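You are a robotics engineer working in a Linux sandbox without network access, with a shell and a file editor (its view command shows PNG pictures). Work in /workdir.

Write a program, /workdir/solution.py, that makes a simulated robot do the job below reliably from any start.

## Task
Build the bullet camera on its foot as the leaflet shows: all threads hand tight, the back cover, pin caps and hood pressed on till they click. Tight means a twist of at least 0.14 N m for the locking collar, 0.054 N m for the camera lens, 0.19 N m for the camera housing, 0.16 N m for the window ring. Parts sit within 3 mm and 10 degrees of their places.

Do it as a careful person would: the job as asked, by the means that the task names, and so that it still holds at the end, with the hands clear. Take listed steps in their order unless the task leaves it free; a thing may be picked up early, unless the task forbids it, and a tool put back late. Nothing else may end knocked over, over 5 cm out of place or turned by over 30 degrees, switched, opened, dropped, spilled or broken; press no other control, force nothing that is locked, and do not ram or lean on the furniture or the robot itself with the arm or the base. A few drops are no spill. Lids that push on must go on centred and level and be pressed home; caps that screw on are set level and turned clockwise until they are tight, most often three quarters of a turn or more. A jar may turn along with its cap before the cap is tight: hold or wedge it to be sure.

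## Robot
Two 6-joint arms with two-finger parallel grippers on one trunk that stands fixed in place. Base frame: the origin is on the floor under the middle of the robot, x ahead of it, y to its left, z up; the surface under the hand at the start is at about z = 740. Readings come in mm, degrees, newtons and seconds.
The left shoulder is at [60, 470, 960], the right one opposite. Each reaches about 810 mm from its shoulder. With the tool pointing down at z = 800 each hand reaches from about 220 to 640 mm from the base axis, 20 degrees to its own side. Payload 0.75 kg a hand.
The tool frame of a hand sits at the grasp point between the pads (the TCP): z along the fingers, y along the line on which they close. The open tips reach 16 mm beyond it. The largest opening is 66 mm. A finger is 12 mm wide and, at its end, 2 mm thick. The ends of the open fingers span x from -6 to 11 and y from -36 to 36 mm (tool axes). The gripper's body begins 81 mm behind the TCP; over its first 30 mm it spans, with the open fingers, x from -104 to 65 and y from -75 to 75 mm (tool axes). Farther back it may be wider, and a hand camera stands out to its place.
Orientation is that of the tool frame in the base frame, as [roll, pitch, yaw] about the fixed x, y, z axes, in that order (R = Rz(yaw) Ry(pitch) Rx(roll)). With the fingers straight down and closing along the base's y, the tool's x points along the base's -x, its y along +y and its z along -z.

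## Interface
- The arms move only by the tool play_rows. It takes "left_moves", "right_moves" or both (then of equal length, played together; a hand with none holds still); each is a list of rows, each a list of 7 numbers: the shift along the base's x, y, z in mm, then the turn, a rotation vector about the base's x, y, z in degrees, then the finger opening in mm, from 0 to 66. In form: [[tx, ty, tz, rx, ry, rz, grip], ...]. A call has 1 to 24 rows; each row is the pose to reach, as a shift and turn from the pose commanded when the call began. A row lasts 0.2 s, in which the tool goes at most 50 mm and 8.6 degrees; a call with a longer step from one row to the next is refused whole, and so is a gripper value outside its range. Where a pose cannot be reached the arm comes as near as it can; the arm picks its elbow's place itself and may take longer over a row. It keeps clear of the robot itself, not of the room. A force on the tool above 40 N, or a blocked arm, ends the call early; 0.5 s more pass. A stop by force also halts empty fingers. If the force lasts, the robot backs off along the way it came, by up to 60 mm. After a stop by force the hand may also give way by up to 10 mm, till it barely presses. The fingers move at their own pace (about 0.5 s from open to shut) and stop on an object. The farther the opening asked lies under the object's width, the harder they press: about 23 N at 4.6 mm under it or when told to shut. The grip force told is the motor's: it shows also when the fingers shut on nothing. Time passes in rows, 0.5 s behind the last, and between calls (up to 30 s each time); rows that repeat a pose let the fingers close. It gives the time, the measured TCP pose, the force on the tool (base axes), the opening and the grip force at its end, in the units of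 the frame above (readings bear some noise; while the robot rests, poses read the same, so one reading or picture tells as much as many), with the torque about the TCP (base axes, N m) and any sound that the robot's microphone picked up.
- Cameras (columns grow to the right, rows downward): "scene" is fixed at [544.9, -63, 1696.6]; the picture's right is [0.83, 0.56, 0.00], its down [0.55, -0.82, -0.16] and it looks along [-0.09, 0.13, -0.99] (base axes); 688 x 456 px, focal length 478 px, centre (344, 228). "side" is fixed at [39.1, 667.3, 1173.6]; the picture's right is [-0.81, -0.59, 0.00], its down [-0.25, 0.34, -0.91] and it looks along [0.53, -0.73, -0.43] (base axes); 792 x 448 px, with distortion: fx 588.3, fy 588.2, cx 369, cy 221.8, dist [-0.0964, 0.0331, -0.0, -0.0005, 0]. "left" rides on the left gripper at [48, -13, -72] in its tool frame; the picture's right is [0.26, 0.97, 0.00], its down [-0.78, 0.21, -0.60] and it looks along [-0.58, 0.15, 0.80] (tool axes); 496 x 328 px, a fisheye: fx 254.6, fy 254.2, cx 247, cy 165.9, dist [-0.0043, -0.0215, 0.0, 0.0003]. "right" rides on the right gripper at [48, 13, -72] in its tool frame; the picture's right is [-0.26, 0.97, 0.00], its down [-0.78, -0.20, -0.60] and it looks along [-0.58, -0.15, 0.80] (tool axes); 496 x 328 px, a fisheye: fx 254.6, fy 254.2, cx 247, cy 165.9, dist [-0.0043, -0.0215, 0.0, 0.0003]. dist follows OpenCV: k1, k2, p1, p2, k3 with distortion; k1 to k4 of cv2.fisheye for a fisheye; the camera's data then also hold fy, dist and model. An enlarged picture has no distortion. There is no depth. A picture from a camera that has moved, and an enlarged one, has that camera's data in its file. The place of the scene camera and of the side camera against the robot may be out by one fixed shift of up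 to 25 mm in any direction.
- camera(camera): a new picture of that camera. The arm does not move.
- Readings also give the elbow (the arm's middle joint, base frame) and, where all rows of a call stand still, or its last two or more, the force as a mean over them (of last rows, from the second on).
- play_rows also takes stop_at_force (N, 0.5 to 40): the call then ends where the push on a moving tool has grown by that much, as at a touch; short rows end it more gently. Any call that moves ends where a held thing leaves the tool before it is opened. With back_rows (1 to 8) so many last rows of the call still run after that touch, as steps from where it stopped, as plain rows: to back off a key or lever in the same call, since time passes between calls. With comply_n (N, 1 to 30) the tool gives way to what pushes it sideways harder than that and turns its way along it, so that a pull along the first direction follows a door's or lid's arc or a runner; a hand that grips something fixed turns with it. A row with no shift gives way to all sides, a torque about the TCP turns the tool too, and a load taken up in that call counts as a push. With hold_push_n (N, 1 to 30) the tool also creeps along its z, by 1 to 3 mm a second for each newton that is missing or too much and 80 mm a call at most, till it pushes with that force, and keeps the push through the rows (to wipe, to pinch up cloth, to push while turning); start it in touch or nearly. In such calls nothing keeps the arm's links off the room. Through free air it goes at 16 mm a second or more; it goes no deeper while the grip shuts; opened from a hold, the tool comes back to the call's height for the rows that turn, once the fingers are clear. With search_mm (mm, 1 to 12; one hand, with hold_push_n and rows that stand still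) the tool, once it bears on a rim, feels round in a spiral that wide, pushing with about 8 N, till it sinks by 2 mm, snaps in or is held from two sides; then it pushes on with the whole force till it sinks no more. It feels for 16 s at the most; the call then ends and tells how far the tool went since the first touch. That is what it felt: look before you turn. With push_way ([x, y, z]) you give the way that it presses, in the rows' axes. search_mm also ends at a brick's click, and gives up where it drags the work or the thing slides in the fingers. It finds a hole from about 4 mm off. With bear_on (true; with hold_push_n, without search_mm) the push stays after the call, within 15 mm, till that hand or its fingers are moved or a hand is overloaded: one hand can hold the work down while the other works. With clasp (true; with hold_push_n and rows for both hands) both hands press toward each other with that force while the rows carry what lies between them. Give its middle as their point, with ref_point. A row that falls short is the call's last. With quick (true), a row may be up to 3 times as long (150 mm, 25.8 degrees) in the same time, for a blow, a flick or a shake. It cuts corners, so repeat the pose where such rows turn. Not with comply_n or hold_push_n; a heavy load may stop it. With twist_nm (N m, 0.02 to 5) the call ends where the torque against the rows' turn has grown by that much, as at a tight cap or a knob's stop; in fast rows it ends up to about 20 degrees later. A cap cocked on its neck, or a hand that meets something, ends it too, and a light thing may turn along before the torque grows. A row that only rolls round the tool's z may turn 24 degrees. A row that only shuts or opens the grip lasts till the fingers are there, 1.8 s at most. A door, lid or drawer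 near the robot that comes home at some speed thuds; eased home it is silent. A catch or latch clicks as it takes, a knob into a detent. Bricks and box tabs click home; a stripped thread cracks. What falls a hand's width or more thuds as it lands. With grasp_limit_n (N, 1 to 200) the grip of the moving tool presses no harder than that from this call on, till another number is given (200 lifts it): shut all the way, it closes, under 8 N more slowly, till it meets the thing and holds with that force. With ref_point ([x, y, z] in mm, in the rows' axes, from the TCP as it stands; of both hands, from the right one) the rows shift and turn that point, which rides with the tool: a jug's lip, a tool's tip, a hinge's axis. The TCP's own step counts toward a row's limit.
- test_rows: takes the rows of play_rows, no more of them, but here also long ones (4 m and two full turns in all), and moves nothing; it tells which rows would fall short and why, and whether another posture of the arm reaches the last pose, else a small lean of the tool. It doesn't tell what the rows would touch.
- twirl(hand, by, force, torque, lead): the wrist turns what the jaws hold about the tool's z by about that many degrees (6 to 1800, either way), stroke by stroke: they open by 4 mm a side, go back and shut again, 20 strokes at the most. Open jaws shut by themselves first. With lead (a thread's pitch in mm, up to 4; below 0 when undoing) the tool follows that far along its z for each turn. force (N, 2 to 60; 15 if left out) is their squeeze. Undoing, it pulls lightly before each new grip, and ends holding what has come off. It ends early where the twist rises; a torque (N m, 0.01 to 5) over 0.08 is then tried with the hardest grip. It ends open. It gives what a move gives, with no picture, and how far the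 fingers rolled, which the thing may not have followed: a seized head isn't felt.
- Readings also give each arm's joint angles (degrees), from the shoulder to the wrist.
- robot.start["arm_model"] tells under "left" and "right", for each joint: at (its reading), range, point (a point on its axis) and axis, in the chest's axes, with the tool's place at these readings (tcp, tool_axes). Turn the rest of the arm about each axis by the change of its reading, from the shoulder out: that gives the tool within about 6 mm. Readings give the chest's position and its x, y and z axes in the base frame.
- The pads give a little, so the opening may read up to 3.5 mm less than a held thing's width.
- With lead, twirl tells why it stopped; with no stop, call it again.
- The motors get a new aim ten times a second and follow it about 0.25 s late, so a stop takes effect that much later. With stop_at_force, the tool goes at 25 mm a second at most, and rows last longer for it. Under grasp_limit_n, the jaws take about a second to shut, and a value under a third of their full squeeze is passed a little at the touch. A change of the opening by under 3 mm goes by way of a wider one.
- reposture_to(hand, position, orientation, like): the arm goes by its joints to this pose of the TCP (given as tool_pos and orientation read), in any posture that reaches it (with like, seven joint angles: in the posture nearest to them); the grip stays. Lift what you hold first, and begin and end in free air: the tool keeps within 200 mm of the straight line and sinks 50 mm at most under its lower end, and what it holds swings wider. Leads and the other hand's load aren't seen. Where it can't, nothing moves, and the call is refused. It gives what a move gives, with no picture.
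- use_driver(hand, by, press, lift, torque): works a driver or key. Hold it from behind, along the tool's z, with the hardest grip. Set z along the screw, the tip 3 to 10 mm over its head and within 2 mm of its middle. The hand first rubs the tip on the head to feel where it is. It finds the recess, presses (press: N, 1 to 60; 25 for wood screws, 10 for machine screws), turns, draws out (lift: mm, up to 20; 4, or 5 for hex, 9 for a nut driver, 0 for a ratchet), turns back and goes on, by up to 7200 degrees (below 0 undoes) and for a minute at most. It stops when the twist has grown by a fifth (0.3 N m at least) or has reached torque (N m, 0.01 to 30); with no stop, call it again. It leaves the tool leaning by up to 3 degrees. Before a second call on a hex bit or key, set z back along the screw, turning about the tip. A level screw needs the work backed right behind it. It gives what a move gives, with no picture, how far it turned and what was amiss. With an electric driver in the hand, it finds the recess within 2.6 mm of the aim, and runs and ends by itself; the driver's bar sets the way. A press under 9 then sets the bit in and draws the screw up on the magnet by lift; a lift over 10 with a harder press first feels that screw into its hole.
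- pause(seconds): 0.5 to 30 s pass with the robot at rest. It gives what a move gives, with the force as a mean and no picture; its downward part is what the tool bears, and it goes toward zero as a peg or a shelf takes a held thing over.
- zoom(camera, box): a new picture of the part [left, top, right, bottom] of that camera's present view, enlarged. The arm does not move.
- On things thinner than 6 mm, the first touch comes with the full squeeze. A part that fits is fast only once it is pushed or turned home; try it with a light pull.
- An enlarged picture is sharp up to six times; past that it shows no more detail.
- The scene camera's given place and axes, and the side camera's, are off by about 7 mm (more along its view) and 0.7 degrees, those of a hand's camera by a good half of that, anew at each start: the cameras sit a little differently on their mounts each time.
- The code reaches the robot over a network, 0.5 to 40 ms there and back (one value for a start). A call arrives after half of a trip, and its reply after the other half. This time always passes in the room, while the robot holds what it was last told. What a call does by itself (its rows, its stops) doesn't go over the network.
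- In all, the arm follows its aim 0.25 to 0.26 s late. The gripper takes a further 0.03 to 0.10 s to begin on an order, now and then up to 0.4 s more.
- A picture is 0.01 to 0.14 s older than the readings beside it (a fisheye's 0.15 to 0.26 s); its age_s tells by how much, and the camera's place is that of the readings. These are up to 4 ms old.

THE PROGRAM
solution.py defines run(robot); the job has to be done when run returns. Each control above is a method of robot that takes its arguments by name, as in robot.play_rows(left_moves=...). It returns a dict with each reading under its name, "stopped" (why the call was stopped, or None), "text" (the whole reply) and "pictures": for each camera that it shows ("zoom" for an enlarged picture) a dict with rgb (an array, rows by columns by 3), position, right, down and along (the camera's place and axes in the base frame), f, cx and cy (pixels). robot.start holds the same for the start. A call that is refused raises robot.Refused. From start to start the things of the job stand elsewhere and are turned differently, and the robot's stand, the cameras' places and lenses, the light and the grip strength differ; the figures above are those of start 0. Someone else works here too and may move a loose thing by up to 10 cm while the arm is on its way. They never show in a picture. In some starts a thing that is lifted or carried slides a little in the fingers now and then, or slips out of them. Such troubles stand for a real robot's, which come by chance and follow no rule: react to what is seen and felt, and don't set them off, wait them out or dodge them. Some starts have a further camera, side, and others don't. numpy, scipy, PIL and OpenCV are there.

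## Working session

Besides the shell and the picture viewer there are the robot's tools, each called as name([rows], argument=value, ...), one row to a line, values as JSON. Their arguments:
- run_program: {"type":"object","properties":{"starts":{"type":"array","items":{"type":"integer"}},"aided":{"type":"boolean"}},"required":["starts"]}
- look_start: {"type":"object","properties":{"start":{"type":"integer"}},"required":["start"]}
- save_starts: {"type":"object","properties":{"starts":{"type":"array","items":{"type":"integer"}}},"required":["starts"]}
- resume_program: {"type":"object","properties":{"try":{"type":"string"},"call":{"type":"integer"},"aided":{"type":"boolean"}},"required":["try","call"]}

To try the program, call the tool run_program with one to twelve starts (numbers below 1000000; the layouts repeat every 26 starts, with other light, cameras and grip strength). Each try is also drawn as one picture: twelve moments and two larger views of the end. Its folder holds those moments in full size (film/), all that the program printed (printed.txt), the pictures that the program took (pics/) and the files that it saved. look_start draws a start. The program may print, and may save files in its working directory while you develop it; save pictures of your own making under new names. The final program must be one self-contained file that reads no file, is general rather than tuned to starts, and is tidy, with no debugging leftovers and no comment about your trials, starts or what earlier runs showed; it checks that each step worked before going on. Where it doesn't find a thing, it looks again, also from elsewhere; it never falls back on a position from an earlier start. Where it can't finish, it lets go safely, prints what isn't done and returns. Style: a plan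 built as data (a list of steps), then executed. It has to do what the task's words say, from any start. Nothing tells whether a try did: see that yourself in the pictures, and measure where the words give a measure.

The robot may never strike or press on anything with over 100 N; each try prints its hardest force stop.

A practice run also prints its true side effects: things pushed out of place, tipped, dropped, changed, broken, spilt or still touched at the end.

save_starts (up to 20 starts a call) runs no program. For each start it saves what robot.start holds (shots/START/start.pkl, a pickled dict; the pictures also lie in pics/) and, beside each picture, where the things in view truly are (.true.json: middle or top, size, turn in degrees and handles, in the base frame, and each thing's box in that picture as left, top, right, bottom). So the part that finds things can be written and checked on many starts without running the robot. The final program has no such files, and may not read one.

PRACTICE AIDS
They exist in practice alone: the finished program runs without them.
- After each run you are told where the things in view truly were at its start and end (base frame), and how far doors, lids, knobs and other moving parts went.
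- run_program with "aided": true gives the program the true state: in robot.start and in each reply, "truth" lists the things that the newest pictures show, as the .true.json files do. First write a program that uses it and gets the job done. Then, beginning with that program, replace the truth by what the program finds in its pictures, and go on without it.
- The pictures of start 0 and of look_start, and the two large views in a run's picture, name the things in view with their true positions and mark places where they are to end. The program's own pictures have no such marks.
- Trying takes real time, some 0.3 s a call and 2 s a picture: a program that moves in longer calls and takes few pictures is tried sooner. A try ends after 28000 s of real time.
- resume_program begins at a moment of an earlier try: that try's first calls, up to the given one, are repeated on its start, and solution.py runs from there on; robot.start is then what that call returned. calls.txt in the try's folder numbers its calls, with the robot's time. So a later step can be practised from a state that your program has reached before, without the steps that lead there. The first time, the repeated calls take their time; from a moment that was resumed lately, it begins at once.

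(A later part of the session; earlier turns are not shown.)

```bash
cd /workdir; cat src/d_vision.py src/e_kinematics.py src/f_calibration.py src/g_gripper.py
```

```text
# ---------------------------------------------------------------- fitting shapes to pictures

def camera_pose(picture):
    U, _, V = np.linalg.svd(np.array([picture[k] for k in ("right", "down", "along")]).T)
    return pose(picture["position"], U @ V)


def project(lens, points):
    """Pixels of points that are given in the camera's frame."""
    x, y, z = np.moveaxis(points, -1, 0)
    if lens.get("model") == "fisheye":
        r = np.hypot(x, y) + 1e-9
        a = np.arctan2(r, z)
        scale = a * (1 + sum(k * a ** (2 * i + 2) for i, k in enumerate(lens["dist"]))) / r
    else:
        scale = 1 / np.maximum(z, 1e-3)
    return np.stack([lens["f"] * x * scale + lens["cx"],
                     lens.get("fy", lens["f"]) * y * scale + lens["cy"]], -1) - PIXEL_CENTRE


PIXEL_CENTRE = 0.5


class View:
    """A picture, the pose of its camera, and the shapes (with poses) that may hide things in it."""

    def __init__(self, picture, T, screens=()):
        self.lens = {k: v for k, v in picture.items() if k != "rgb"}
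        self.rgb = picture["rgb"]
        self.T = T
        self.screens = list(screens)
        self.slop = 0.001, 0.001            # how far the camera may be off, across and along the line of sight
        self.image = cv2.GaussianBlur(np.sqrt(self.rgb.astype(np.float32) + 20) * 20, (0, 0), 0.7)
        self.fields = {}

    def pixels(self, points):
        return project(self.lens, apply(inv(self.T), points))

    def within(self, pixels, margin=3):
        size = np.array(self.rgb.shape[1::-1])
        return ((pixels > margin) & (pixels < size - 1 - margin)).all(-1)

    def scale(self, point):
        """Pixels to a mm at that point."""
        return self.lens["f"] / norm(point - self.T[:3, 3])

    def sample(self, image, pixels):
        flat = pixels.reshape(len(pixels), -1, 2).astype(np.float32)
        values = cv2.remap(image, flat, None, cv2.INTER_LINEAR, borderMode=cv2.BORDER_REPLICATE)
        return values.reshape(*pixels.shape[:-1], -1)

    def field(self, blur):
        """Edge strength by direction (as a doubled angle), spread over about blur pixels."""
        if blur not in self.fields:
            image = cv2.GaussianBlur(self.image, (0, 0), 0.5 * blur)
            gx, gy = (cv2.Scharr(image, -1, *d) * (np.hypot(0.5 * blur, 1.0) / 12.8) for d in ((1, 0), (0, 1)))
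            xx, yy, xy = (gx * gx).sum(2), (gy * gy).sum(2), (gx * gy).sum(2)
            total = xx + yy
            peak = cv2.dilate(total, np.ones((2 * int(1.5 * blur) + 1,) * 2, np.uint8))
            self.fields[blur] = np.dstack([xx - yy, 2 * xy]) / (np.sqrt(total * peak) + 14 ** 2)[..., None]
        return self.fields[blur]

    def edges_of(self, shape, T, others=()):
        """The shape's edge points that show in this picture: places, tangents (shape frame), tags."""
        eye = apply(inv(T), self.T[:3, 3])
        points, tangents, out, tags = shape.outline(eye)
        keep = np.flatnonzero(self.within(self.pixels(apply(T, points))))
        for screen, at in [(shape, T), *others, *self.screens]:
            if len(keep):
                loose = points[keep] + 0.1 * out[keep] + 0.3 * unit(eye - points[keep])
                keep = keep[~screen.hides(apply(inv(at) @ T, loose), apply(inv(at), self.T[:3, 3]))]
        return points[keep], tangents[keep], tags[keep]

    def normals(self, points, tangents):
        pixels = self.pixels(points)
        along = unit(self.pixels(points + 0.05 * tangents) - pixels)
        return pixels, along[:, ::-1] * (1, -1)

    def offsets(self, pixels, normals, reach):
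        """How far along its normal each point has an edge of the picture, and how clear that is."""
        steps = np.arange(-int(reach) - 2, int(reach) + 3, dtype=float)
        sideways = normals[:, ::-1] * (1, -1)
        grid = pixels[:, None] + steps[:, None] * normals[:, None]
        rows = [self.sample(self.image, grid + k * sideways[:, None]) for k in (-1.5, 0, 1.5)]
        profile = sum(rows) / 3
        across = norm(profile[:, 2:] - profile[:, :-2], axis=2)
        lengthwise = norm(rows[2] - rows[0], axis=2)[:, 2:-2] / 1.5
        left, mid, right = across[:, :-2], across[:, 1:-1], across[:, 2:]
        strength = np.maximum(mid - 1.2 * lengthwise, 0) * (mid >= left) * (mid > right)
        clear = strength / (strength + 14) * (strength > 4)
        best = (clear * np.exp(-1.5 * (steps[2:-2] / reach) ** 2)).argmax(1)
        pick = np.arange(len(pixels)), best
        fine = 0.5 * (left - right)[pick] / np.minimum((left - 2 * mid + right)[pick], -1e-6)
        return steps[2:-2][best] + np.clip(fine, -0.5, 0.5), clear[pick]


@dataclass
class Fit:
    T: np.ndarray
    share: float = 0.0                      # of the visible edge points, how many lie on edges
    count: int = 0
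    weight: np.ndarray = None               # information that the pictures give on a nudge of T
    shifts: np.ndarray = None               # how far the shape seems off T in each picture


def best_shift(view, pixels, normals, reach):
    """The shift in the picture, of reach pixels at most, that lays the points best on edges."""
    blur = 1.5 if reach < 20 else 2.5 if reach < 45 else 4.0
    stride = max(1, len(pixels) // 160)
    pixels, normals = pixels[::stride], normals[::stride]
    ticks = np.arange(-(reach // blur), reach // blur + 1) * blur
    shifts = np.stack(np.meshgrid(ticks, ticks), -1).reshape(-1, 2)
    shifts = shifts[norm(shifts, axis=1) <= reach + 0.1]
    doubled = np.c_[normals[:, 0] ** 2 - normals[:, 1] ** 2, 2 * normals[:, 0] * normals[:, 1]]
    values = (view.sample(view.field(blur), pixels[:, None] + shifts) * doubled[:, None]).sum(2)
    scores = np.maximum(values, -0.2).mean(0) - 0.04 * (norm(shifts, axis=1) / max(reach, 1)) ** 2
    return shifts[scores.argmax()], scores.max()


def edge_equations(view, T, points, tangents, reach, search):
    """What one picture says of a nudge of T: normal equations, and how many points lie on edges."""
    points = apply(T, points)
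    pixels, normals = view.normals(points, tangents @ T[:3, :3].T)
    if reach is None:
        shift, _ = best_shift(view, pixels, normals, min(90, search * view.scale(points.mean(0))))
        offsets, trust, good = normals @ shift, np.full(len(points), 0.3), 0
    else:
        offsets, clear = view.offsets(pixels, normals, reach)
        trust = clear / (1 + (offsets / (0.35 * reach)) ** 2) ** 2 / (0.5 * reach) ** 2
        good = ((clear > 0) & (np.abs(offsets) < 1.3)).sum()
    slope = ((view.pixels(points + 0.01 * np.eye(3)[:, None]) - pixels) * normals).sum(2).T * 100
    J = np.c_[slope, np.radians(np.cross(points - T[:3, 3], slope))]
    trust = trust * min(1.0, 150 / len(points)) * 2
    return J.T @ (J * trust[:, None]), J.T @ (offsets * trust), good


def fit(shape, views, T, sigma, search=0.0, others=(), prior=None, reaches=(7, 5, 4, 3, 2.5, 2, 2)):
    """Move the shape from pose T till its edges lie on those of the pictures.

    sigma (spreads or a covariance) tells how sure the prior pose (T unless given) is along and about
    the outer axes; search is how far, in mm, the shape may lie from T across the line of sight.
    """
    prior = T if prior is None else prior
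    stiff = np.linalg.inv(sigma if np.ndim(sigma) == 2 else np.diag(np.square(sigma)))
    shifts = np.zeros((len(views), 3))
    for i, reach in enumerate((None,) * (search > 0) + tuple(reaches)):
        if i < 2 or i % 3 == 0:
            edges = [view.edges_of(shape, pose(shift) @ T, others)[:2] for view, shift in zip(views, shifts)]
        weight, pull, good, count, kept = np.zeros((6, 6)), np.zeros(6), 0, 0, []
        for view, shift, (points, tangents) in zip(views, shifts, edges):
            if len(points) >= 6:
                W, p, hits = edge_equations(view, pose(shift) @ T, points, tangents, reach, search)
                along = np.outer(*[unit(T[:3, 3] - view.T[:3, 3])] * 2)
                firm = (np.eye(3) - along) / view.slop[0] ** 2 + along / view.slop[1] ** 2
                give, rest = np.linalg.inv(W[:3, :3] + firm), p[:3] - firm @ shift
                weight += W - W[:, :3] @ give @ W[:3]
                pull += p - W[:, :3] @ give @ rest
                good, count = good + hits, count + len(points)
                kept.append((shift, give, rest, W[:3]))
        step = np.linalg.solve(weight + stiff, pull + stiff @ gap(T, prior))
        for shift, give, rest, W in kept:
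            shift += give @ (rest - W @ step)
        T = nudged(T, step)
    return Fit(T, good / max(count, 1), count, weight, shifts)
# ---------------------------------------------------------------- kinematics

ELBOW_OFFSET, LINK, WRIST = 59.55, 300.0, 199.45
UPPER = float(np.hypot(ELBOW_OFFSET, LINK))
LOWEST = np.array([-170, -95, 24, -150, 12, -168])
HIGHEST = np.array([170, 68, 150, 150, 120, 168])


def hinge(axis, degrees):
    c, s = np.cos(np.radians(degrees)), np.sin(np.radians(degrees))
    R = np.zeros(np.shape(degrees) + (3, 3))
    i, j = (axis + 1) % 3, (axis + 2) % 3
    R[..., axis, axis], R[..., i, i], R[..., j, j], R[..., j, i], R[..., i, j] = 1, c, c, s, -s
    return R


def forward(q, side):
    """Tool pose, joint axes and joint places, from the shoulder; side is 1 left and -1 right."""
    q = np.asarray(q, float)
    R, p = np.eye(3), np.zeros(q.shape[:-1] + (3,))
    axes, places = [], []
    links = (0, 0, 0), (ELBOW_OFFSET, 0, LINK), (0, 0, LINK), (0, 0, 0), (0, 0, 0), (0, 0, WRIST)
    for i, (axis, link) in enumerate(zip((2, 1, 1, 2, 1, 2), links)):
        sense = -side if axis == 2 else 1
        R = R @ hinge(axis, sense * q[..., i])
        axes.append(sense * R[..., axis])
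        places.append(p)
        p = p + R @ np.array(link, float)
    T = np.zeros(q.shape[:-1] + (4, 4))
    T[..., :3, :3], T[..., :3, 3], T[..., 3, 3] = R, p, 1
    return T, np.stack(axes, -2), np.stack(places, -2)


def inverse(T, side):
    """Joint angles for tool poses; a pose out of reach gets a straight elbow."""
    wrist = T[..., :3, 3] - WRIST * T[..., :3, 2]
    heading = np.degrees(np.arctan2(wrist[..., 1], wrist[..., 0]))
    bend = np.arccos(np.clip(((wrist ** 2).sum(-1) - UPPER ** 2 - LINK ** 2) / (2 * UPPER * LINK), -1, 1))
    lean = (np.arctan2(norm(wrist[..., :2], axis=-1), wrist[..., 2])
            - np.arctan2(LINK * np.sin(bend), UPPER + LINK * np.cos(bend)))
    crook = np.arctan2(ELBOW_OFFSET, LINK)
    M = np.swapaxes(hinge(2, heading) @ hinge(1, np.degrees(lean + bend)), -1, -2) @ T[..., :3, :3]
    return np.degrees(np.stack([
        -side * np.radians(heading), lean - crook, bend + crook,
        -side * np.arctan2(M[..., 1, 2], M[..., 0, 2]), np.arccos(np.clip(M[..., 2, 2], -1, 1)),
        -side * np.arctan2(M[..., 2, 1], -M[..., 2, 0])], -1))


def loads(q, side):
    """Rough torque of the arm's own weight on each joint, N m."""
    T, axes, places = forward(q, side)
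    masses = ((2, 0.8, 0.7 * places[..., 2, :]), (3, 0.7, 0.4 * places[..., 2, :] + 0.6 * places[..., 3, :]),
              (6, 0.8, T[..., :3, 3] - 125 * T[..., :3, 2]))
    return sum((np.arange(6) < joints) * (axes * np.cross(at[..., None, :] - places, -0.00981 * kg * UP)).sum(-1)
               for joints, kg, at in masses)


def tool_pose(point, yaw, tilt, roll=0.0):
    """Fingers down, leaning by tilt towards yaw; at roll 0 the camera is on the side they come from."""
    return pose(point) @ turn(z=yaw) @ turn(y=180 - tilt) @ turn(z=roll)
# ---------------------------------------------------------------- where a hand truly is

def cross_matrix(v):
    return np.cross(np.eye(3), v)


def carried(offset):
    """Turns a nudge about one origin into the same nudge about an origin that lies offset from it."""
    A = np.eye(6)
    A[:3, 3:] = -np.radians(cross_matrix(offset))
    return A


def locate(view, shape, doubt, search=0.0, reaches=(7, 5, 4, 3, 2.5, 2, 2)):
    """The pose of the view's camera, from a shape that stands at the origin of the view's frame."""
    A = carried(-view.T[:3, 3])
    found = fit(shape, [view], pose(), A @ doubt @ A.T, search, reaches=reaches)
    return Fit(inv(found.T) @ view.T, found.share, found.count, A.T @ found.weight @ A)


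class Calibration:
    """Maps joint readings to true poses in the kit's frame, and learns from what the camera sees.

    The errors are: joint offsets, joint flex under load, the shoulder's place, the camera's mount.
    """

    SPREAD = np.array([1.2, 0.8, 0.8, 2.5, 2.0, 2.0] + [0.01, 0.06, 0.1, 0.4, 0.4, 0.01]
                      + [12, 12, 6, 0.6, 0.6, 1.5] + [4, 4, 6, 0.5, 0.5, 0.5])
    UNMODELLED = np.diag([0.35, 0.35, 0.35, 0.1, 0.1, 0.1]) ** 2

    def __init__(self, side, shoulder, mount):
        self.side, self.shoulder, self.mount0 = side, shoulder, mount
        self.errors = np.zeros(24)
        self.covariance = np.diag(self.SPREAD ** 2)
        self.sightings = []
        self.mounts_seen = []

    @property
    def base(self):
        return nudged(self.shoulder, self.errors[12:18])

    @property
    def mount(self):
        return nudged(self.mount0, self.errors[18:])

    def bend(self, q):
        return self.errors[:6] + self.errors[6:12] * loads(q, self.side)

    def tool(self, q):
        return self.base @ forward(q + self.bend(q), self.side)[0]

    def joints(self, T):
        q = inverse(inv(self.base) @ T, self.side)
        return q - self.bend(q - self.errors[:6])

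    def camera(self, q):
        """The camera's pose and how it moves with each error."""
        T, axes, places = forward(q + self.bend(q), self.side)
        base = self.base
        T, axes, places = base @ T, axes @ base[:3, :3].T, apply(base, places)
        C = T @ self.mount
        joints = np.c_[np.radians(np.cross(axes, C[:3, 3] - places)), axes].T
        return C, np.hstack([joints, joints * loads(q, self.side), carried(C[:3, 3] - base[:3, 3]),
                             np.kron(np.eye(2), T[:3, :3])])

    def doubt(self, q):
        J = self.camera(q)[1]
        return J @ self.covariance @ J.T + self.UNMODELLED

    def learn(self, q=None, C=None, weight=None):
        """Take in a camera pose that was seen at readings q, and solve again."""
        if q is not None:
            weight = np.linalg.inv(np.linalg.inv(weight + 1e-6 * np.eye(6)) + self.UNMODELLED)
            self.sightings = self.sightings[:12] + self.sightings[12:][-24:] + [(q, C, weight)]
        for _ in range(3 if len(self.sightings) < 6 else 1):
            stiff, pull = np.diag(self.SPREAD ** -2.0), -self.errors / self.SPREAD ** 2
            for mount, weight in self.mounts_seen:
                stiff[18:, 18:] += weight
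                pull[18:] += weight @ gap(self.mount, mount)
            for i, (q, seen, weight) in enumerate(self.sightings):
                C, J = self.camera(q)
                miss = gap(C, seen)
                if i < len(self.sightings) - 1:
                    weight = weight / (1 + miss @ weight @ miss / 25)
                stiff += J.T @ weight @ J
                pull += J.T @ weight @ miss
            self.covariance = np.linalg.inv(stiff)
            self.errors = self.errors + self.covariance @ pull
# ---------------------------------------------------------------- the gripper, in its tool frame

GRIP = np.array([3.8, 0.0, 12.5])           # where the pads take hold
WIDEST, FULL = 66.0, 200.0                  # the largest opening, and no limit on the squeeze
GRIPPER_CORE = np.array([(0, 0, -z) for z in (0, 50, 100, 150)] + [(0, 55, -85), (0, -55, -85), (-90, 0, -120), (45, 0, -90)])


@functools.lru_cache(None)
def gripper_shape(opening, padding=0.0):
    s = Shape()
    for side in (-1, 1):
        tip = itertools.product((-1.1 - padding, 8.7 + padding), (-padding, 2 + padding), [15 + padding])
        root = itertools.product((-17 - padding, 18 + padding), (4.4 - padding, 21.4 + padding), [-30])
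        s.block([(x, side * (opening / 2 + y), z) for x, y, z in (*tip, *root)])
    for side in (-1, 1):
        s.box((-26, 30), side * (opening / 2 + np.array([4, 28])), (-75, -30), edges=False)
    s.box((-30, 20), (-77, 77), (-100, -72), edges=False)
    if not padding:
        s.box((20, 66), (-25, 25), (-110, -64), edges=False)
        s.box((-115, -25), (-25, 25), (-140, -95), edges=False)
        s.box((-32, 32), (-35, 35), (-260, -100), edges=False)
    return s


def finger_edges(opening):
    s = Shape(1.2)
    seen = (unit((1, 0, -1)),) * 2
    for side in (-1, 1):
        for a, b in (((-1.1, 0, 15), (-16.95, 4.47, -30)), ((-1.1, 0, 15), (8.7, 0, 15)),
                     ((8.7, 1.97, 15), (18.02, 21.35, -30))):
            s.line(*((x, side * (opening / 2 + y), z) for x, y, z in (a, b)), seen)
    return s


def grasp_pose(height, yaw, tilt):
    """The tool's pose in the frame of a part that it holds at that height of its axis."""
    return tool_pose((0, 0, height), yaw, tilt) @ pose(-GRIP)


@functools.lru_cache(None)
def gripper_points(opening):
    """Points on the fingers, and points on the rest of the gripper."""
    shape = gripper_shape(opening)
    tips = np.vstack(shape.facets[:2]).reshape(-1, 3)
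    return np.vstack([np.unique(tips, axis=0), shape.surface(5, slice(2))]), shape.surface(14, slice(2, None))
```

```bash
cd /workdir; cat src/h_arm.py src/i_bench.py src/j_planning.py
```

```text
# ---------------------------------------------------------------- one arm

PLAY = np.array([0.31, 0.88, 0.45, 0.14, 0.11, 0.29])   # how far friction lets each joint trail its aim
DROOP = np.array([0, 0.165, 0.19, 0.5, 0.5, 0])         # degrees of sag for each N m
GIVE = np.array([0.165, 0.165, 0.19, 0.5, 0.5, 1.0])
GRIND = np.array([7, 24, 9, 2, 2, 1.3])
SPREAD, DOUBT, EFFORT, LIMIT, SLACK, TWIST, UPRIGHT = 0.45, 0.1 * PLAY, 0.03, 0.07, 0.06, 0.05, 1.3
CHANCE = np.vstack([np.zeros(6), np.random.default_rng(0).normal(size=(400, 6))])


class Trouble(Exception):
    """A step did not work out."""


class Lost(Trouble):
    """A part is not where it was thought to be."""


class Arm:
    """Moves one arm in the kit's frame, allowing for the sag and the play of its joints."""

    def __init__(self, robot, hand):
        self.robot, self.hand, self.side = robot, hand, 1 if hand == "left" else -1
        self.shoulder = pose((60, 470 * self.side, 960))
        self.heard = ""
        self.note(robot.start)
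        self.lens = robot.start["pictures"][hand]
        self.mount0 = inv(self.read) @ inv(self.shoulder) @ camera_pose(self.lens)
        self.model = Calibration(self.side, self.shoulder, self.mount0)
        self.command = forward(self.q - self.sag(self.q), self.side)[0]
        self.park = inverse(inv(self.shoulder) @ tool_pose((330, 440 * self.side, 1020), 0, 0), self.side)
        self.opening = WIDEST
        self.held, self.hold = None, None   # the part in the fingers, and its pose in the tool's frame

    def note(self, reply):
        self.reply = reply
        self.heard += reply.get("heard") or ""
        R = Rotation.from_euler("xyz", self.reading("orientation"), degrees=True).as_matrix()
        self.read = inv(self.shoulder) @ pose(self.reading("tool_pos"), R)
        self.q = inverse(self.read, self.side)
        self.joints = self.reading("joint angles")[[0, 1, 3, 4, 5, 6]]
        self.width = float(self.reading("grip_width"))

    def reading(self, name):
        return np.array(self.reply[f"{self.hand}_{name}"], float)

    def sag(self, q):
        return DROOP * loads(q, self.side)

    @property
    def T(self):
        return self.model.tool(self.q)

    @property
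    def lead(self):
        """How far each joint's aim is ahead of the joint, its sag aside."""
        return inverse(self.command, self.side) - self.joints + self.sag(self.joints)

    def assume(self, lead):
        """Take these for the joints' leads, and the command that goes with them for the present one."""
        self.command = forward(self.joints - self.sag(self.joints) + lead, self.side)[0]

    def play(self, commands, **options):
        """Play commanded poses (from the shoulder) as rows."""
        poses = []
        for A, B in zip([self.command, *commands], commands):
            step = gap(A, B)
            count = int(max(norm(step[:3]) / 48, norm(step[3:]) / 8.3)) + 1
            poses += [nudged(A, step * (i + 1) / count) for i in range(count)]
        for first in range(0, len(poses), 24):
            rows = [[*map(float, gap(self.command, T)), float(self.opening)] for T in poses[first:first + 24]]
            self.note(self.robot.play_rows(**{f"{self.hand}_moves": rows}, **options))
            self.command = poses[first:first + 24][-1]
            if self.reply["stopped"]:
                self.assume(np.zeros(6))
            if self.held and (self.width < KINDS[self.held.kind].width - 5 or "left the tool" in (self.reply["stopped"] or "")):
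                part, self.held = self.held, None
                raise Lost(f"the {part.kind} left the fingers")
            if self.reply["stopped"]:
                raise Trouble(f"the {self.hand} arm was stopped")

    def shift(self, *steps, **options):
        """Rows that only shift, each given from the present command in the kit's axes."""
        self.play([pose(self.model.base[:3, :3].T @ step) @ self.command for step in steps], **options)

    def grip(self, opening, **options):
        self.opening = opening
        self.play([self.command], **options)

    def close(self, squeeze):
        self.grip(0, grasp_limit_n=squeeze)

    def aims(self, path, lead):
        """Commands that take the joints along a path, each pulled through its play; and the last leads."""
        aims = []
        for before, q in zip([self.q, *path], path):
            lead = np.clip(lead + 6 * (q - before), -PLAY, PLAY)
            aims.append(q - self.sag(q) + lead)
        return list(forward(np.array(aims), self.side)[0]), lead

    def follow(self, path, pace=1.0):
        """Go through free air along a path of joint readings, gathering speed and losing it gently."""
        path = np.array([self.q, *path])
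        dense = np.vstack([np.linspace(a, b, 12, endpoint=False) for a, b in zip(path, path[1:])] + [path[-1:]])
        poses = forward(dense, self.side)[0]
        steps = np.array([gap(A, B) for A, B in zip(poses, poses[1:])])
        lengths = np.maximum(norm(steps[:, :3], axis=1) / 34, norm(steps[:, 3:], axis=1) / 6.5)
        way = np.r_[0, np.cumsum(lengths + 1e-9)]
        count = int(np.ceil(way[-1] / pace)) + 2
        speed = np.minimum(np.minimum(np.arange(1, count + 1), np.arange(count, 0, -1)), 3)
        marks = np.cumsum(speed) / speed.sum() * way[-1]
        rows = np.stack([np.interp(marks, way, joint) for joint in dense.T], 1)
        commands, lead = self.aims(list(rows), np.clip(self.lead, -PLAY, PLAY))
        commands[-2] = commands[-2] @ turn(z=2 * self.side * np.copysign(1, lead[5]))  # too small a last turn is ignored
        self.play(commands)
        self.assume(np.where(np.abs(lead) < PLAY, np.clip(self.lead, -PLAY, PLAY), lead))

    def glide(self, goal, pace=1.0):
        """Go through free air on a straight line."""
        start = self.T
        step = gap(start, goal)
        count = int(norm(step[:3]) / 8) + 1
        self.follow([self.model.joints(nudged(start, step * (i + 1) / count)) for i in range(count)], pace)

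    def miss(self, goal, point=GRIP):
        return goal - apply(self.T, point)

    def nudge(self, goal, point=GRIP, band=(-0.5, 0.5), free=True, touching=False):
        """One small shift, chosen so that with the joints' play a point of the tool comes nearest the goal.

        Any height within the band round the goal will do. In free air the joints' answer corrects their
        leads; in touch, what they have beyond their play is taken to bear on the work.
        """
        T, axes, places = forward(self.q, self.side)
        moves = np.radians(np.cross(axes, apply(T, point) - places)) @ self.model.base[:3, :3].T
        per_mm = np.linalg.inv(np.c_[moves, axes])[:3]
        lead = np.clip(self.lead, -PLAY, PLAY) if touching else self.lead
        leads = lead + SPREAD * (CHANCE[:32, :3] @ per_mm) + CHANCE[32:64] * DOUBT
        miss = self.miss(goal, point) - UP * ((self.lead - lead) @ moves)[2]
        wanted = miss + UP * np.clip(-miss[2], *band)
        ways = np.array(list(itertools.product((-1, 0, 1), repeat=3)))
        seeds = (ways * (PLAY[:3] + np.abs(wanted @ per_mm)[:3]) - lead[:3]) @ np.linalg.inv(per_mm[:, :3])
        for spread in (2, 1.2, 0.6, 0.25):
            shifts = (seeds[:, None] + spread * CHANCE[:400 // len(seeds), :3] * (1, 1, 2)).reshape(-1, 3)
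            pulled = leads + (shifts @ per_mm)[:, None]
            moved = pulled - np.clip(pulled, -PLAY, PLAY)
            off = moved @ moves - miss
            off[..., 2] = UPRIGHT * (off[..., 2] - np.clip(off[..., 2], *band))
            costs = (np.square(off).sum(2) + EFFORT * np.square(moved).sum(2)).mean(1)
            costs += TWIST * np.square((moved @ axes).mean(1)).sum(1)
            costs += SLACK * np.square(np.minimum(pulled[..., 1].mean(1) - PLAY[1] + 0.2, 0))
            seeds = shifts[np.argsort(costs)[:max(1, len(seeds) // 4)]]
        before = self.joints
        self.shift(seeds[0], seeds[0])
        if free:
            self.recall_leads(self.joints - before)
        return self.miss(goal, point)

    def recall_leads(self, moved):
        """In free air, a joint that has just moved trails its aim by its play, and none trails it by more."""
        likely = np.where(np.abs(moved) > 0.15, np.sign(moved) * PLAY, np.clip(self.lead, -PLAY, PLAY))
        self.assume(likely + np.clip(0.65 * (self.lead - likely), -LIMIT, LIMIT))

    def settle(self, goal, point=GRIP, across=0.4, band=(-1, 1), tries=14):
        """Nudge till the point is that near the goal sideways, and within the band in height."""
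        for i in range(tries + 1):
            miss = self.miss(goal, point)
            if norm(miss[:2]) < across * (1 + 0.06 * i) and band[0] - 0.03 * i < -miss[2] < band[1] + 0.03 * i:
                dbg("settled", i, -miss)
                return True
            if i < tries:
                self.nudge(goal, point, np.add(band, (0.5, -0.5)))
        dbg("unsettled", -miss)
        return False

    def lower(self, goal, point=GRIP, sweep=0.0, tries=3):
        """Come down to the goal, feeling sweep to all sides where it sticks; returns the height that is left."""
        left, stalls = -self.miss(goal, point)[2], 0
        across = np.degrees(np.arctan2(*self.T[1::-1, 1]))
        top = lowest = left
        for i in range(int(left / 1.2) + 2 * tries + 2):
            if left < 0.7 or stalls > tries:
                break
            aside = sweep * rot(UP * (across + 160 * stalls))[:, 0] * (stalls > 0)
            depth = 1.3 + 1.5 * stalls / tries if stalls else min(left, 2.5)
            before, joints = left, self.joints
            self.nudge(goal + aside + UP * (left - depth), point, (-1, 0), free=False, touching=stalls > 0)
            left = -self.miss(goal, point)[2]
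            starting = i < 4 and left > top - 0.8
            if starting or left > lowest + 0.7 or before - left > depth + 0.5:
                self.recall_leads(self.joints - joints)
            dbg("lower", stalls, -self.miss(goal, point), self.reading("force"))
            stalls = 0 if starting or lowest - left > 0.35 + 0.2 * (stalls > 0) else stalls + 1
            lowest = min(lowest, left)
        return left

    def bearing(self, q, force, point=GRIP):
        """The command under which the arm stays at q and pushes down with that force."""
        T, axes, places = forward(q, self.side)
        torque = (axes * np.cross(apply(T, point) - places, -0.001 * force * UP)).sum(1)
        return forward(q - self.sag(q) + GIVE * torque + PLAY * np.tanh(torque / (0.02 * GRIND)), self.side)[0]

    def view(self, around=None, size=40.0):
        """A picture of the hand's camera, enlarged round a point of the kit's frame if one is given."""
        if around is None:
            picture = self.robot.camera(camera=self.hand)["pictures"][self.hand]
        else:
            lens = self.lens
            point = apply(inv(self.T @ self.model.mount), around)
            limits = np.array(lens["rgb"].shape[1::-1])
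            half = float(np.clip(lens["f"] * size / norm(point), 28, limits.min() / 2))
            middle = np.clip(project(lens, point), half, limits - half)
            box = [float(v) for v in (*(middle - half), *(middle + half))]
            picture = self.robot.zoom(camera=self.hand, box=box)["pictures"]["zoom"]
        self.read = inv(self.shoulder) @ camera_pose(picture) @ inv(self.mount0)
        self.q = inverse(self.read, self.side)
        view = View(picture, self.T @ self.model.mount, [(gripper_shape(round(self.width), 0.8), self.T)])
        view.q, view.width = self.q, self.width
        return view

    def skeleton(self, q):
        """Points along the forearm and in the gripper, at each of these joint readings."""
        T, _, places = forward(q, self.side)
        forearm = np.linspace(places[..., 2, :], places[..., 3, :], 6, axis=-2)
        return apply(self.model.base, np.concatenate([forearm, apply_all(T, GRIPPER_CORE)], -2))

    def sight_fingers(self):
        """Learn from the fingers' edges how the camera sits on the gripper."""
        view = self.view(apply(self.T, (0, 0, -2)), 50)
        view.screens, shape, mount = [], finger_edges(self.width), self.model.mount
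        doubt = self.model.covariance[18:, 18:] + np.diag([1, 1, 1, 0.1, 0.1, 0.1]) ** 2
        found = []
        for depth in (0, -5, 5, -10, 10):
            view.T = mount @ lift(depth)
            found.append(locate(view, shape, doubt, 14, (12, 9, 6, 4, 3, 2.5, 2, 2)))
            if found[-1].share > 0.8:
                break
        best = max(found, key=lambda f: f.share)
        if best.share > 0.55:
            self.model.mounts_seen.append((best.T, best.weight / 2))
            self.model.learn()
        return best
# ---------------------------------------------------------------- what lies on the table

@dataclass(frozen=True)
class Kind:
    height: float                           # where on its axis the fingers take it
    width: float                            # how wide it is there
    symmetry: int = 0                       # in how many turns it fits; 0 for any


KINDS = {
    "collar": Kind(7, 29.8), "cover": Kind(36.5, 49.4, 2), "seal": Kind(1, 56),
    "power": Kind(-0.5, 44.6, 1), "sensor": Kind(-0.5, 44.6, 1), "infrared": Kind(-0.5, 44.6, 1),
    "spacer": Kind(6, 9), "cap": Kind(8, 9), "lens": Kind(21.5, 16),
    "housing": Kind(42, 56), "window": Kind(12.5, 56), "hood": Kind(19, 62, 1),
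}


@dataclass(eq=False)
class Part:
    kind: str
    T: np.ndarray
    fitted: bool = False

    @property
    def shape(self):
        return SHAPES[self.kind]

    @property
    def points(self):
        return apply(self.T, cloud(self.kind))

    @property
    def middle(self):
        return apply(self.T, UP * length(self.kind) / 2)


@functools.lru_cache(None)
def cloud(kind, step=1.2):
    return SHAPES[kind].surface(step, slice(1, None) if kind == "kit" else slice(None))


def length(kind):
    return cloud(kind)[:, 2].max()


def ground(point, margin=0):
    """The height of the mat or the table at a point."""
    return 0.0 if all(low - margin < v < high + margin for v, (low, high) in zip(point, MAT)) else TABLE


class Terrain:
    """The height of everything on the table, on a 1 mm grid in the kit's frame."""

    CORNER, SIZE = np.array([-420, -620]), np.array([800, 1240])
    MARGINS = (1, 3, 6, 12)

    def __init__(self, parts, clutter=None):
        self.heights = np.full(self.SIZE, TABLE, np.float32) if clutter is None else clutter.copy()
        (x0, y0), (x1, y1) = np.transpose(MAT) - self.CORNER
        self.heights[x0:x1 + 1, y0:y1 + 1] = 0
        for points in [cloud("kit"), cloud("stands")] + [part.points for part in parts]:
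            np.maximum.at(self.heights, self.cells(points), points[:, 2])
        self.widened = {}

    def cells(self, points):
        cells = np.clip(np.rint(points[..., :2] - self.CORNER).astype(int), 0, self.SIZE - 1)
        return cells[..., 0], cells[..., 1]

    def above(self, points, margin):
        """How high the points are over all that lies within margin of them."""
        if margin not in self.widened:
            disc = cv2.getStructuringElement(cv2.MORPH_ELLIPSE, (2 * margin + 1,) * 2)
            self.widened[margin] = cv2.dilate(self.heights, disc)
        return points[..., 2] - self.widened[margin][self.cells(points)]

    def room(self, poses, opening):
        """For each tool pose: the widest of the margins that the gripper keeps, or 0."""
        fingers, body = (apply_all(poses, points) for points in gripper_points(opening))
        room = np.zeros(len(poses))
        for margin in self.MARGINS:
            wide = max(6, margin)
            free = (self.above(fingers, margin).min(1) > 0.4) & (self.above(body, wide).min(1) > 2 + margin / 2)
            room[free] = margin
        return room
# ---------------------------------------------------------------- choosing grasps

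TILTS, YAWS = np.arange(-55, 126, 5), np.arange(0, 360, 10)
TURNS = np.array([[grasp_pose(0, yaw, tilt) for yaw in YAWS] for tilt in TILTS])
TIPS = np.array([(-1.1, 0, 15), (8.7, 0, 15)])


def strain(arm, poses):
    """How awkward tool poses are for an arm; infinite where it cannot take them."""
    q = arm.model.joints(poses)
    spare = np.minimum(q - LOWEST, HIGHEST - q)
    cost = (np.maximum(1 - spare / (22, 22, 32, 70, 25, 30), 0) ** 2 * (3, 3, 5, 4, 4, 3)).sum(-1)
    return np.where((spare > 4).all(-1), cost + (q[..., 3] / 70) ** 2, np.inf)


def opening_for(kind, spare=13):
    return int(min(WIDEST, round(KINDS[kind].width + spare)))


def grasps(kind, T):
    """Tool poses, by tilt and yaw, that hold a part at T with the fingertips clear of the ground."""
    poses = T @ lift(KINDS[kind].height) @ TURNS
    lowest = (TIPS @ poses[..., 2, :3, None])[..., 0].min(-1) + poses[..., 2, 3]
    poses[..., 2, 3] += np.clip(ground(apply(T, UP * KINDS[kind].height), -4) + 1.4 - lowest, 0, 4.5)
    return poses


def leeway(kind, T, poses):
    """How far back from those poses the fingers come and go, if the part at T nearly fills them."""
    return unit(np.cross(T[:3, 2], poses[..., :3, 1])) * 22 * (KINDS[kind].width > WIDEST - 6)


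def hold_costs(arms, kind, T, terrain, rise, opening):
    """For each arm, tilt and yaw: the cost of holding a part at T, and of rising from there."""
    poses = grasps(kind, T)
    costs = np.array([np.maximum(strain(arm, poses), 0.5 * strain(arm, lift(rise) @ poses)) for arm in arms])
    lean = np.degrees(np.arccos(np.clip(-poses[..., 2, 2], -1, 1)))
    costs += np.where(lean < 58, (lean / 38) ** 2, np.inf)
    possible = np.isfinite(costs).any(0)
    poses = poses[possible]
    room = terrain.room(poses, opening)
    if leeway(kind, T, poses).any():
        poses[:, :3, 3] += leeway(kind, T, poses)
        room = np.minimum(room, terrain.room(poses, opening))
    costs[:, possible] += np.where(room > 0, np.interp(room, Terrain.MARGINS, (6, 2, 0.6, 0)), np.inf)
    return costs


def cheapest_leg(start, end, symmetry):
    """The best way to carry between two cost tables: its cost, the grasp, and its yaw at the end."""
    period = len(YAWS) // symmetry if symmetry else 1
    ends = end.reshape(*end.shape[:2], -1, period)
    total = start + np.tile(ends.min(2), len(YAWS) // period)
    arm, tilt, yaw = np.unravel_index(total.argmin(), total.shape)
    return total[arm, tilt, yaw], (arm, tilt, yaw), ends[arm, tilt, :, yaw % period].argmin() * period + yaw % period


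def within_reach(arm, T):
    """T, drawn in towards the shoulder if the arm would be stretched too far."""
    for _ in range(40):
        if arm.model.joints(T)[2] > LOWEST[2] + 4:
            break
        T = pose(4 * unit((arm.model.base - T)[:3, 3] * (1, 1, 0))) @ T
    return T


def route(arm, goal, terrain, load):
    """Joint readings along the lowest way to a tool pose that passes well over everything."""
    points = np.vstack([*gripper_points(int(arm.opening)), load])[::3]
    ends = arm.T, goal
    for level in np.arange(min(T[2, 3] for T in ends), 300, 20):
        rises = [max(least, level - T[2, 3]) for least, T in zip((0, 12), ends)]
        ups = [[arm.model.joints(within_reach(arm, lift(z) @ T)) for z in np.linspace(0, rise, int(rise / 15) + 2)]
               for rise, T in zip(rises, ends)]
        swept = apply_all(arm.model.tool(np.linspace(ups[0][-1], ups[1][-1], 16)), points)
        away = max(norm(swept[0, :, :2] - swept[-1, :, :2], axis=1))
        if away < 8 or terrain.above(swept, 12).min() > 14:
            break
    return ups[0][1:] + ups[1][::-1]


def clearance(arm, path, other, poses):
    """How near one arm comes to the other, each at any of its list of joint readings."""
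    return cdist(arm.skeleton(np.array(path)).reshape(-1, 3), other.skeleton(np.array(poses)).reshape(-1, 3)).min()


def eye_pose(arm, point, distance, yaw, dip, tilt):
    """The tool's pose from which its camera sees the point, looking towards yaw and down by dip."""
    T = tool_pose((0, 0, 0), yaw, tilt)
    return pose(point - distance * rot(UP * yaw) @ rot((0, dip, 0))[:, 0] - apply(T, arm.model.mount[:3, 3])) @ T


def heading(arm, point):
    return np.degrees(np.arctan2(*(point - arm.model.base[:3, 3])[1::-1]))
```

```bash
cd /workdir; cat src/k_handling.py src/m_plan.py
```

```text
# ---------------------------------------------------------------- handling parts

def spread(sigmas, T, about):
    """Covariance of a nudge of T, from spreads along and about the axes of another pose."""
    A = carried(T[:3, 3] - about[:3, 3]) @ np.kron(np.eye(2), about[:3, :3])
    return A @ np.diag(np.square(sigmas)) @ A.T


@dataclass
class Leg:
    """One carry: the arm, its tool's pose at the start, and the pose in which the part is to end."""
    cost: float
    arm: Arm
    tool: np.ndarray
    goal: np.ndarray


class Bench:
    """The two arms and what is known of the things before them."""

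    def __init__(self, robot):
        self.robot = robot
        self.arms = [Arm(robot, hand) for hand in ("left", "right")]
        self.parts = []
        self.clutter = None
        self.site = pose()                  # where the foot stands

    def resting(self, *without):
        return [p for p in self.parts if p not in without and all(p is not arm.held for arm in self.arms)]

    def terrain(self, *without):
        return Terrain(self.resting(*without), self.clutter)

    def screens(self, *parts, reach=110):
        """What may hide those parts."""
        for arm in self.arms:
            if arm.held:
                arm.held.T = arm.T @ arm.hold
        return [(p.shape, p.T) for p in self.parts if p not in parts and norm(p.middle - parts[-1].middle) < reach]

    # ---- moving

    def other(self, arm):
        return self.arms[arm is self.arms[0]]

    def travel(self, arm, goal, polite=False):
        """Go over everything to a pose of the tool; unless polite, have the other arm get out of the way."""
        load = apply(arm.hold, cloud(arm.held.kind, 4)) if arm.held else np.zeros((0, 3))
        path, other = route(arm, goal, self.terrain(), load), self.other(arm)
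        swept = np.vstack([np.linspace(a, b, 2 + int(np.abs(b - a).max() / 5)) for a, b in zip([arm.q, *path], path)])
        if not polite and clearance(arm, swept, other, [other.q]) < 115:
            self.park(other)
        arm.follow(path)

    def park(self, arm):
        if np.abs(arm.q - arm.park).max() > 4:
            self.travel(arm, arm.model.tool(arm.park), polite=True)

    def watch(self, arm, poses):
        """Have the other hand look at the foot from the side, clear of this arm at those poses of its tool."""
        other, point, work = self.other(arm), self.site[:3, 3] + 85 * UP, arm.model.joints(np.array(poses))
        options = np.array(list(itertools.product((270, 300, 330), (0, -12, -24, 12), (17, 23, 29), (10, 20, 30))))
        eyes = np.array([eye_pose(other, point, distance, heading(other, point) + other.side * yaw, dip, tilt)
                         for distance, yaw, dip, tilt in options])
        joints = other.model.joints(eyes)
        costs = strain(other, eyes) + np.abs(options - (270, 0, 17, 30)) @ (0.01, 0.03, 0.06, 0.02)
        costs += (np.abs(joints - other.q).max(1) > 4) + 20 * (self.terrain().room(lift(-12) @ eyes, int(WIDEST)) < 12)
        for i in np.argsort(costs)[:np.isfinite(costs).sum()]:
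            if clearance(other, [joints[i]], arm, work) > 125:
                if np.abs(joints[i] - other.q).max() > 4:
                    other.opening = WIDEST
                    self.travel(other, eyes[i], polite=True)
                return
        self.park(other)

    # ---- measuring

    def look_at(self, arm, point, size):
        arm.shift(np.zeros(3))
        return arm.view(point, size)

    def measure(self, part, views, sigma, search):
        return fit(part.shape, views, part.T, sigma, search, self.screens(part))

    def measure_held(self, arm, views):
        """Find from pictures how the part sits in the fingers; returns how far it was from the last belief."""
        part, symmetry = arm.held, KINDS[arm.held.kind].symmetry
        others, pads = self.screens(part), arm.T @ pose(GRIP)
        found = fit(part.shape, views, part.T, spread((0.8, 0.3, 0.8, 0.8, 2, 0.8), part.T, pads), 2, others)
        for slide, pivot in ((3, 0), (0, 12), (0, -12), (6, 0), (3, 8), (3, -8), (0, 25), (0, -25)):
            if found.share < 0.7:
                T = lift(-slide) @ pads @ turn(y=pivot) @ inv(pads) @ part.T
                again = fit(part.shape, views, T, spread((2.5, 0.4, 2.5, 2, 8, 2), T, pads), 3, others)
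                found = again if again.share > found.share + 0.04 else found
        dbg("held", part.kind, found, part.T, views)
        if found.share < 0.35:
            raise Trouble(f"the {part.kind} does not sit in the fingers as it should")
        if not symmetry:
            found.T[:3, :3] = swing(part.T[:3, 2], found.T[:3, 2]) @ part.T[:3, :3]
        change = gap(part.T, found.T)
        part.T, arm.hold = found.T, inv(arm.T) @ found.T
        return change

    # ---- choosing the way

    def free_spots(self, part, terrain):
        """Places on the mat, within reach of both arms, with the most room round them."""
        between = np.mean([arm.model.base[:2, 3] for arm in self.arms], 0)
        xs, ys = np.meshgrid(np.arange(MAT[0][0] + 40, -50, 8), between[1] + np.arange(-130, 131, 8))
        spots = np.c_[xs.ravel(), ys.ravel(), 0 * xs.ravel()]
        room = cv2.distanceTransform((terrain.heights < 1).astype(np.uint8), cv2.DIST_L2, 5)[terrain.cells(spots)]
        room -= KINDS[part.kind].width / 2
        scores = np.minimum(room, 45) - 0.12 * np.abs(spots[:, 1] - between[1]) - 0.03 * spots[:, 0]
        chosen = []
        for i in np.argsort(-scores):
            if len(chosen) < 2 and room[i] > 10 and all(norm(spots[i] - spot) > 50 for spot in chosen):
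                chosen.append(spots[i])
        return chosen

    def plan(self, part, target, finish, detour=5.0):
        """The next carry on the way to the target pose, where finish is the table of costs."""
        kind, symmetry, terrain = part.kind, KINDS[part.kind].symmetry, self.terrain(part)

        def costs_at(T):
            return hold_costs(self.arms, kind, T, terrain, length(kind) - KINDS[kind].height + 25, opening_for(kind))

        def leg(end, goal, further=0.0):
            cost, (arm, tilt, yaw), last = cheapest_leg(start, end, symmetry)
            return Leg(cost + further, self.arms[arm], grasps(kind, part.T)[tilt, yaw], goal @ turn(z=YAWS[last] - YAWS[yaw]))

        start = costs_at(part.T)
        legs = [leg(finish, target)]
        if legs[0].cost > finish.min() + detour + 1:
            for spot in self.free_spots(part, terrain):
                table = costs_at(pose(spot))
                rests = [(pose(spot) @ turn(z=YAWS[i]), np.roll(table, -i, -1)) for i in range(len(YAWS) if symmetry else 1)]
                if kind in ("spacer", "cap", "lens") and part.T[2, 2] < 0.5:
                    for arm in self.arms:
                        T = pose(spot + UP * KINDS[kind].width / 2, swing(UP, unit((arm.model.base[:3, 3] - spot) * (1, 1, 0))))
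                        rests.append((T, costs_at(T)))
                legs += [leg(table, T, detour + cheapest_leg(table, finish, symmetry)[0]) for T, table in rests]
        best = min(legs, key=lambda leg: leg.cost)
        dbg("plan", kind, legs[0].cost, best)
        if not np.isfinite(best.cost):
            raise Trouble(f"no hand can bring the {kind} to its place")
        return best, best is legs[0]

    # ---- taking and leaving

    def pick(self, part, leg):
        """Take the part as the leg says; returns False if a closer look shows it elsewhere."""
        arm, kind, grasp = leg.arm, KINDS[part.kind], inv(part.T) @ leg.tool
        over = part.points[:, 2].max() - apply(leg.tool, GRIP)[2] + 6
        arm.opening = opening_for(part.kind)
        self.travel(arm, lift(over + 10) @ leg.tool)
        view = self.look_at(arm, part.middle, 14 + 0.55 * max(kind.width, length(part.kind)))
        before = part.T
        self.refine(part, view)
        change = gap(before, part.T)
        if norm(change[:3]) > 6 or norm(change[3:]) > 8:
            return False
        tool = part.T @ grasp
        point = apply(tool, GRIP)
        back = leeway(part.kind, part.T, tool)
        if back.any():
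            arm.glide(pose(back + UP * (over + 3)) @ tool)
            arm.glide(pose(back + UP * 4) @ tool)
            arm.settle(point + back + UP, across=0.6)
            for share in (0.7, 0.45, 0.2):
                arm.nudge(point + share * back + UP)
        elif arm.opening - kind.width < 11:
            arm.glide(lift(over + 3) @ tool)
            arm.settle(point + UP * over, across=0.6, band=(-1.5, 3))
            arm.lower(point + 3 * UP)
        else:
            arm.glide(lift(4) @ tool)
        if arm.settle(point, across=0.8, band=(-0.9, 0.9)):
            arm.close(FULL)
            dbg("closed", arm.width)
        if not kind.width - 4 < arm.width < kind.width + 1:
            self.withdraw(arm, part, 13, over + 10)
            return False
        arm.held, arm.hold = part, inv(arm.T) @ part.T
        arm.hold[1, 3] -= apply(arm.hold, UP * kind.height)[1]
        arm.glide(within_reach(arm, lift(20) @ arm.T))
        return True

    def refine(self, part, view):
        free = KINDS[part.kind].symmetry > 0
        found = self.measure(part, [view], (3, 3, 0.7, 0.5, 0.5, 4 if free else 0.01), 6)
        dbg("seen", part.kind, found, part.T, [view])
        part.T = found.T

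    def withdraw(self, arm, part, spare, rise):
        """Open the fingers to that much over the part's width, and take them away from it."""
        arm.grip(opening_for(part.kind, spare))
        tool, back = arm.T, leeway(part.kind, part.T, arm.T)
        for share in (0.3, 0.6, 1) if back.any() else ():
            arm.nudge(apply(tool, GRIP) + share * back)
        arm.glide(within_reach(arm, pose(back + rise * UP) @ tool))

    def let_go(self, arm, spare, rise):
        part, arm.held = arm.held, None
        part.T = arm.T @ arm.hold
        self.withdraw(arm, part, spare, rise)

    def set_down(self, arm, goal):
        part = arm.held
        self.travel(arm, lift(14) @ goal @ inv(arm.hold))
        middle = apply(arm.T @ arm.hold, UP * length(part.kind) / 2)
        self.measure_held(arm, [self.look_at(arm, middle, 16 + 0.55 * max(KINDS[part.kind].width, length(part.kind)))])
        arm.glide(lift(5) @ goal @ inv(arm.hold))
        point = arm.hold[:3, 3]
        arm.lower(np.r_[apply(arm.T, point)[:2], goal[2, 3]], point)
        self.let_go(arm, 16, length(part.kind) - KINDS[part.kind].height + 15)
        part.T = pose((*part.T[:2, 3], goal[2, 3]), swing(part.T[:3, 2], goal[:3, 2]) @ part.T[:3, :3])
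# ---------------------------------------------------------------- the job

BODY = ("foot", "collar", "cover")
PLAN = [
    Step("collar", "screw", seat=30, entry=42, free=36, onto=("foot",), slack=0.4, pitch=1.5, twist=0.14, squeeze=19),
    Step("cover", "click", seat=26, entry=42, free=28, onto=("foot", "collar"), slack=0.3),
    Step("seal", "slide", seat=56, entry=67, free=60.5, onto=BODY),
    Step("power", "slide", seat=67, entry=102, free=75, onto=BODY),
    Step("spacer", "slide", seat=68.6, entry=102, free=86, onto=BODY, at=PINS[0]),
    Step("spacer", "slide", seat=68.6, entry=102, free=86, onto=BODY, at=PINS[1]),
    Step("sensor", "slide", seat=79.6, entry=102, free=83, onto=BODY),
    Step("spacer", "slide", seat=81.2, entry=102, free=90, onto=BODY, at=PINS[0]),
    Step("spacer", "slide", seat=81.2, entry=102, free=90, onto=BODY, at=PINS[1]),
    Step("lens", "screw", seat=83.6, entry=89.6, free=86.5, onto=("sensor",), slack=0.3, pitch=1, twist=0.054, squeeze=14),
    Step("infrared", "slide", seat=92.2, entry=109.6, free=95, onto=BODY, slack=0.5),
    Step("cap", "click", seat=93.8, entry=102, free=96, onto=BODY, at=PINS[0], slack=0.5),
    Step("cap", "click", seat=93.8, entry=102, free=96, onto=BODY, at=PINS[1], slack=0.5),
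    Step("housing", "screw", seat=60.4, entry=106, free=64.3, onto=BODY, slack=0.8, pitch=1.5, twist=0.19, squeeze=14),
    Step("window", "screw", seat=108.7, entry=114.4, free=112.3, onto=("housing",), slack=0.4, pitch=1.5, twist=0.16, squeeze=12),
    Step("hood", "click", seat=98.4, entry=124.7, free=101.5, onto=("housing", "window"), slack=0.4),
]
```

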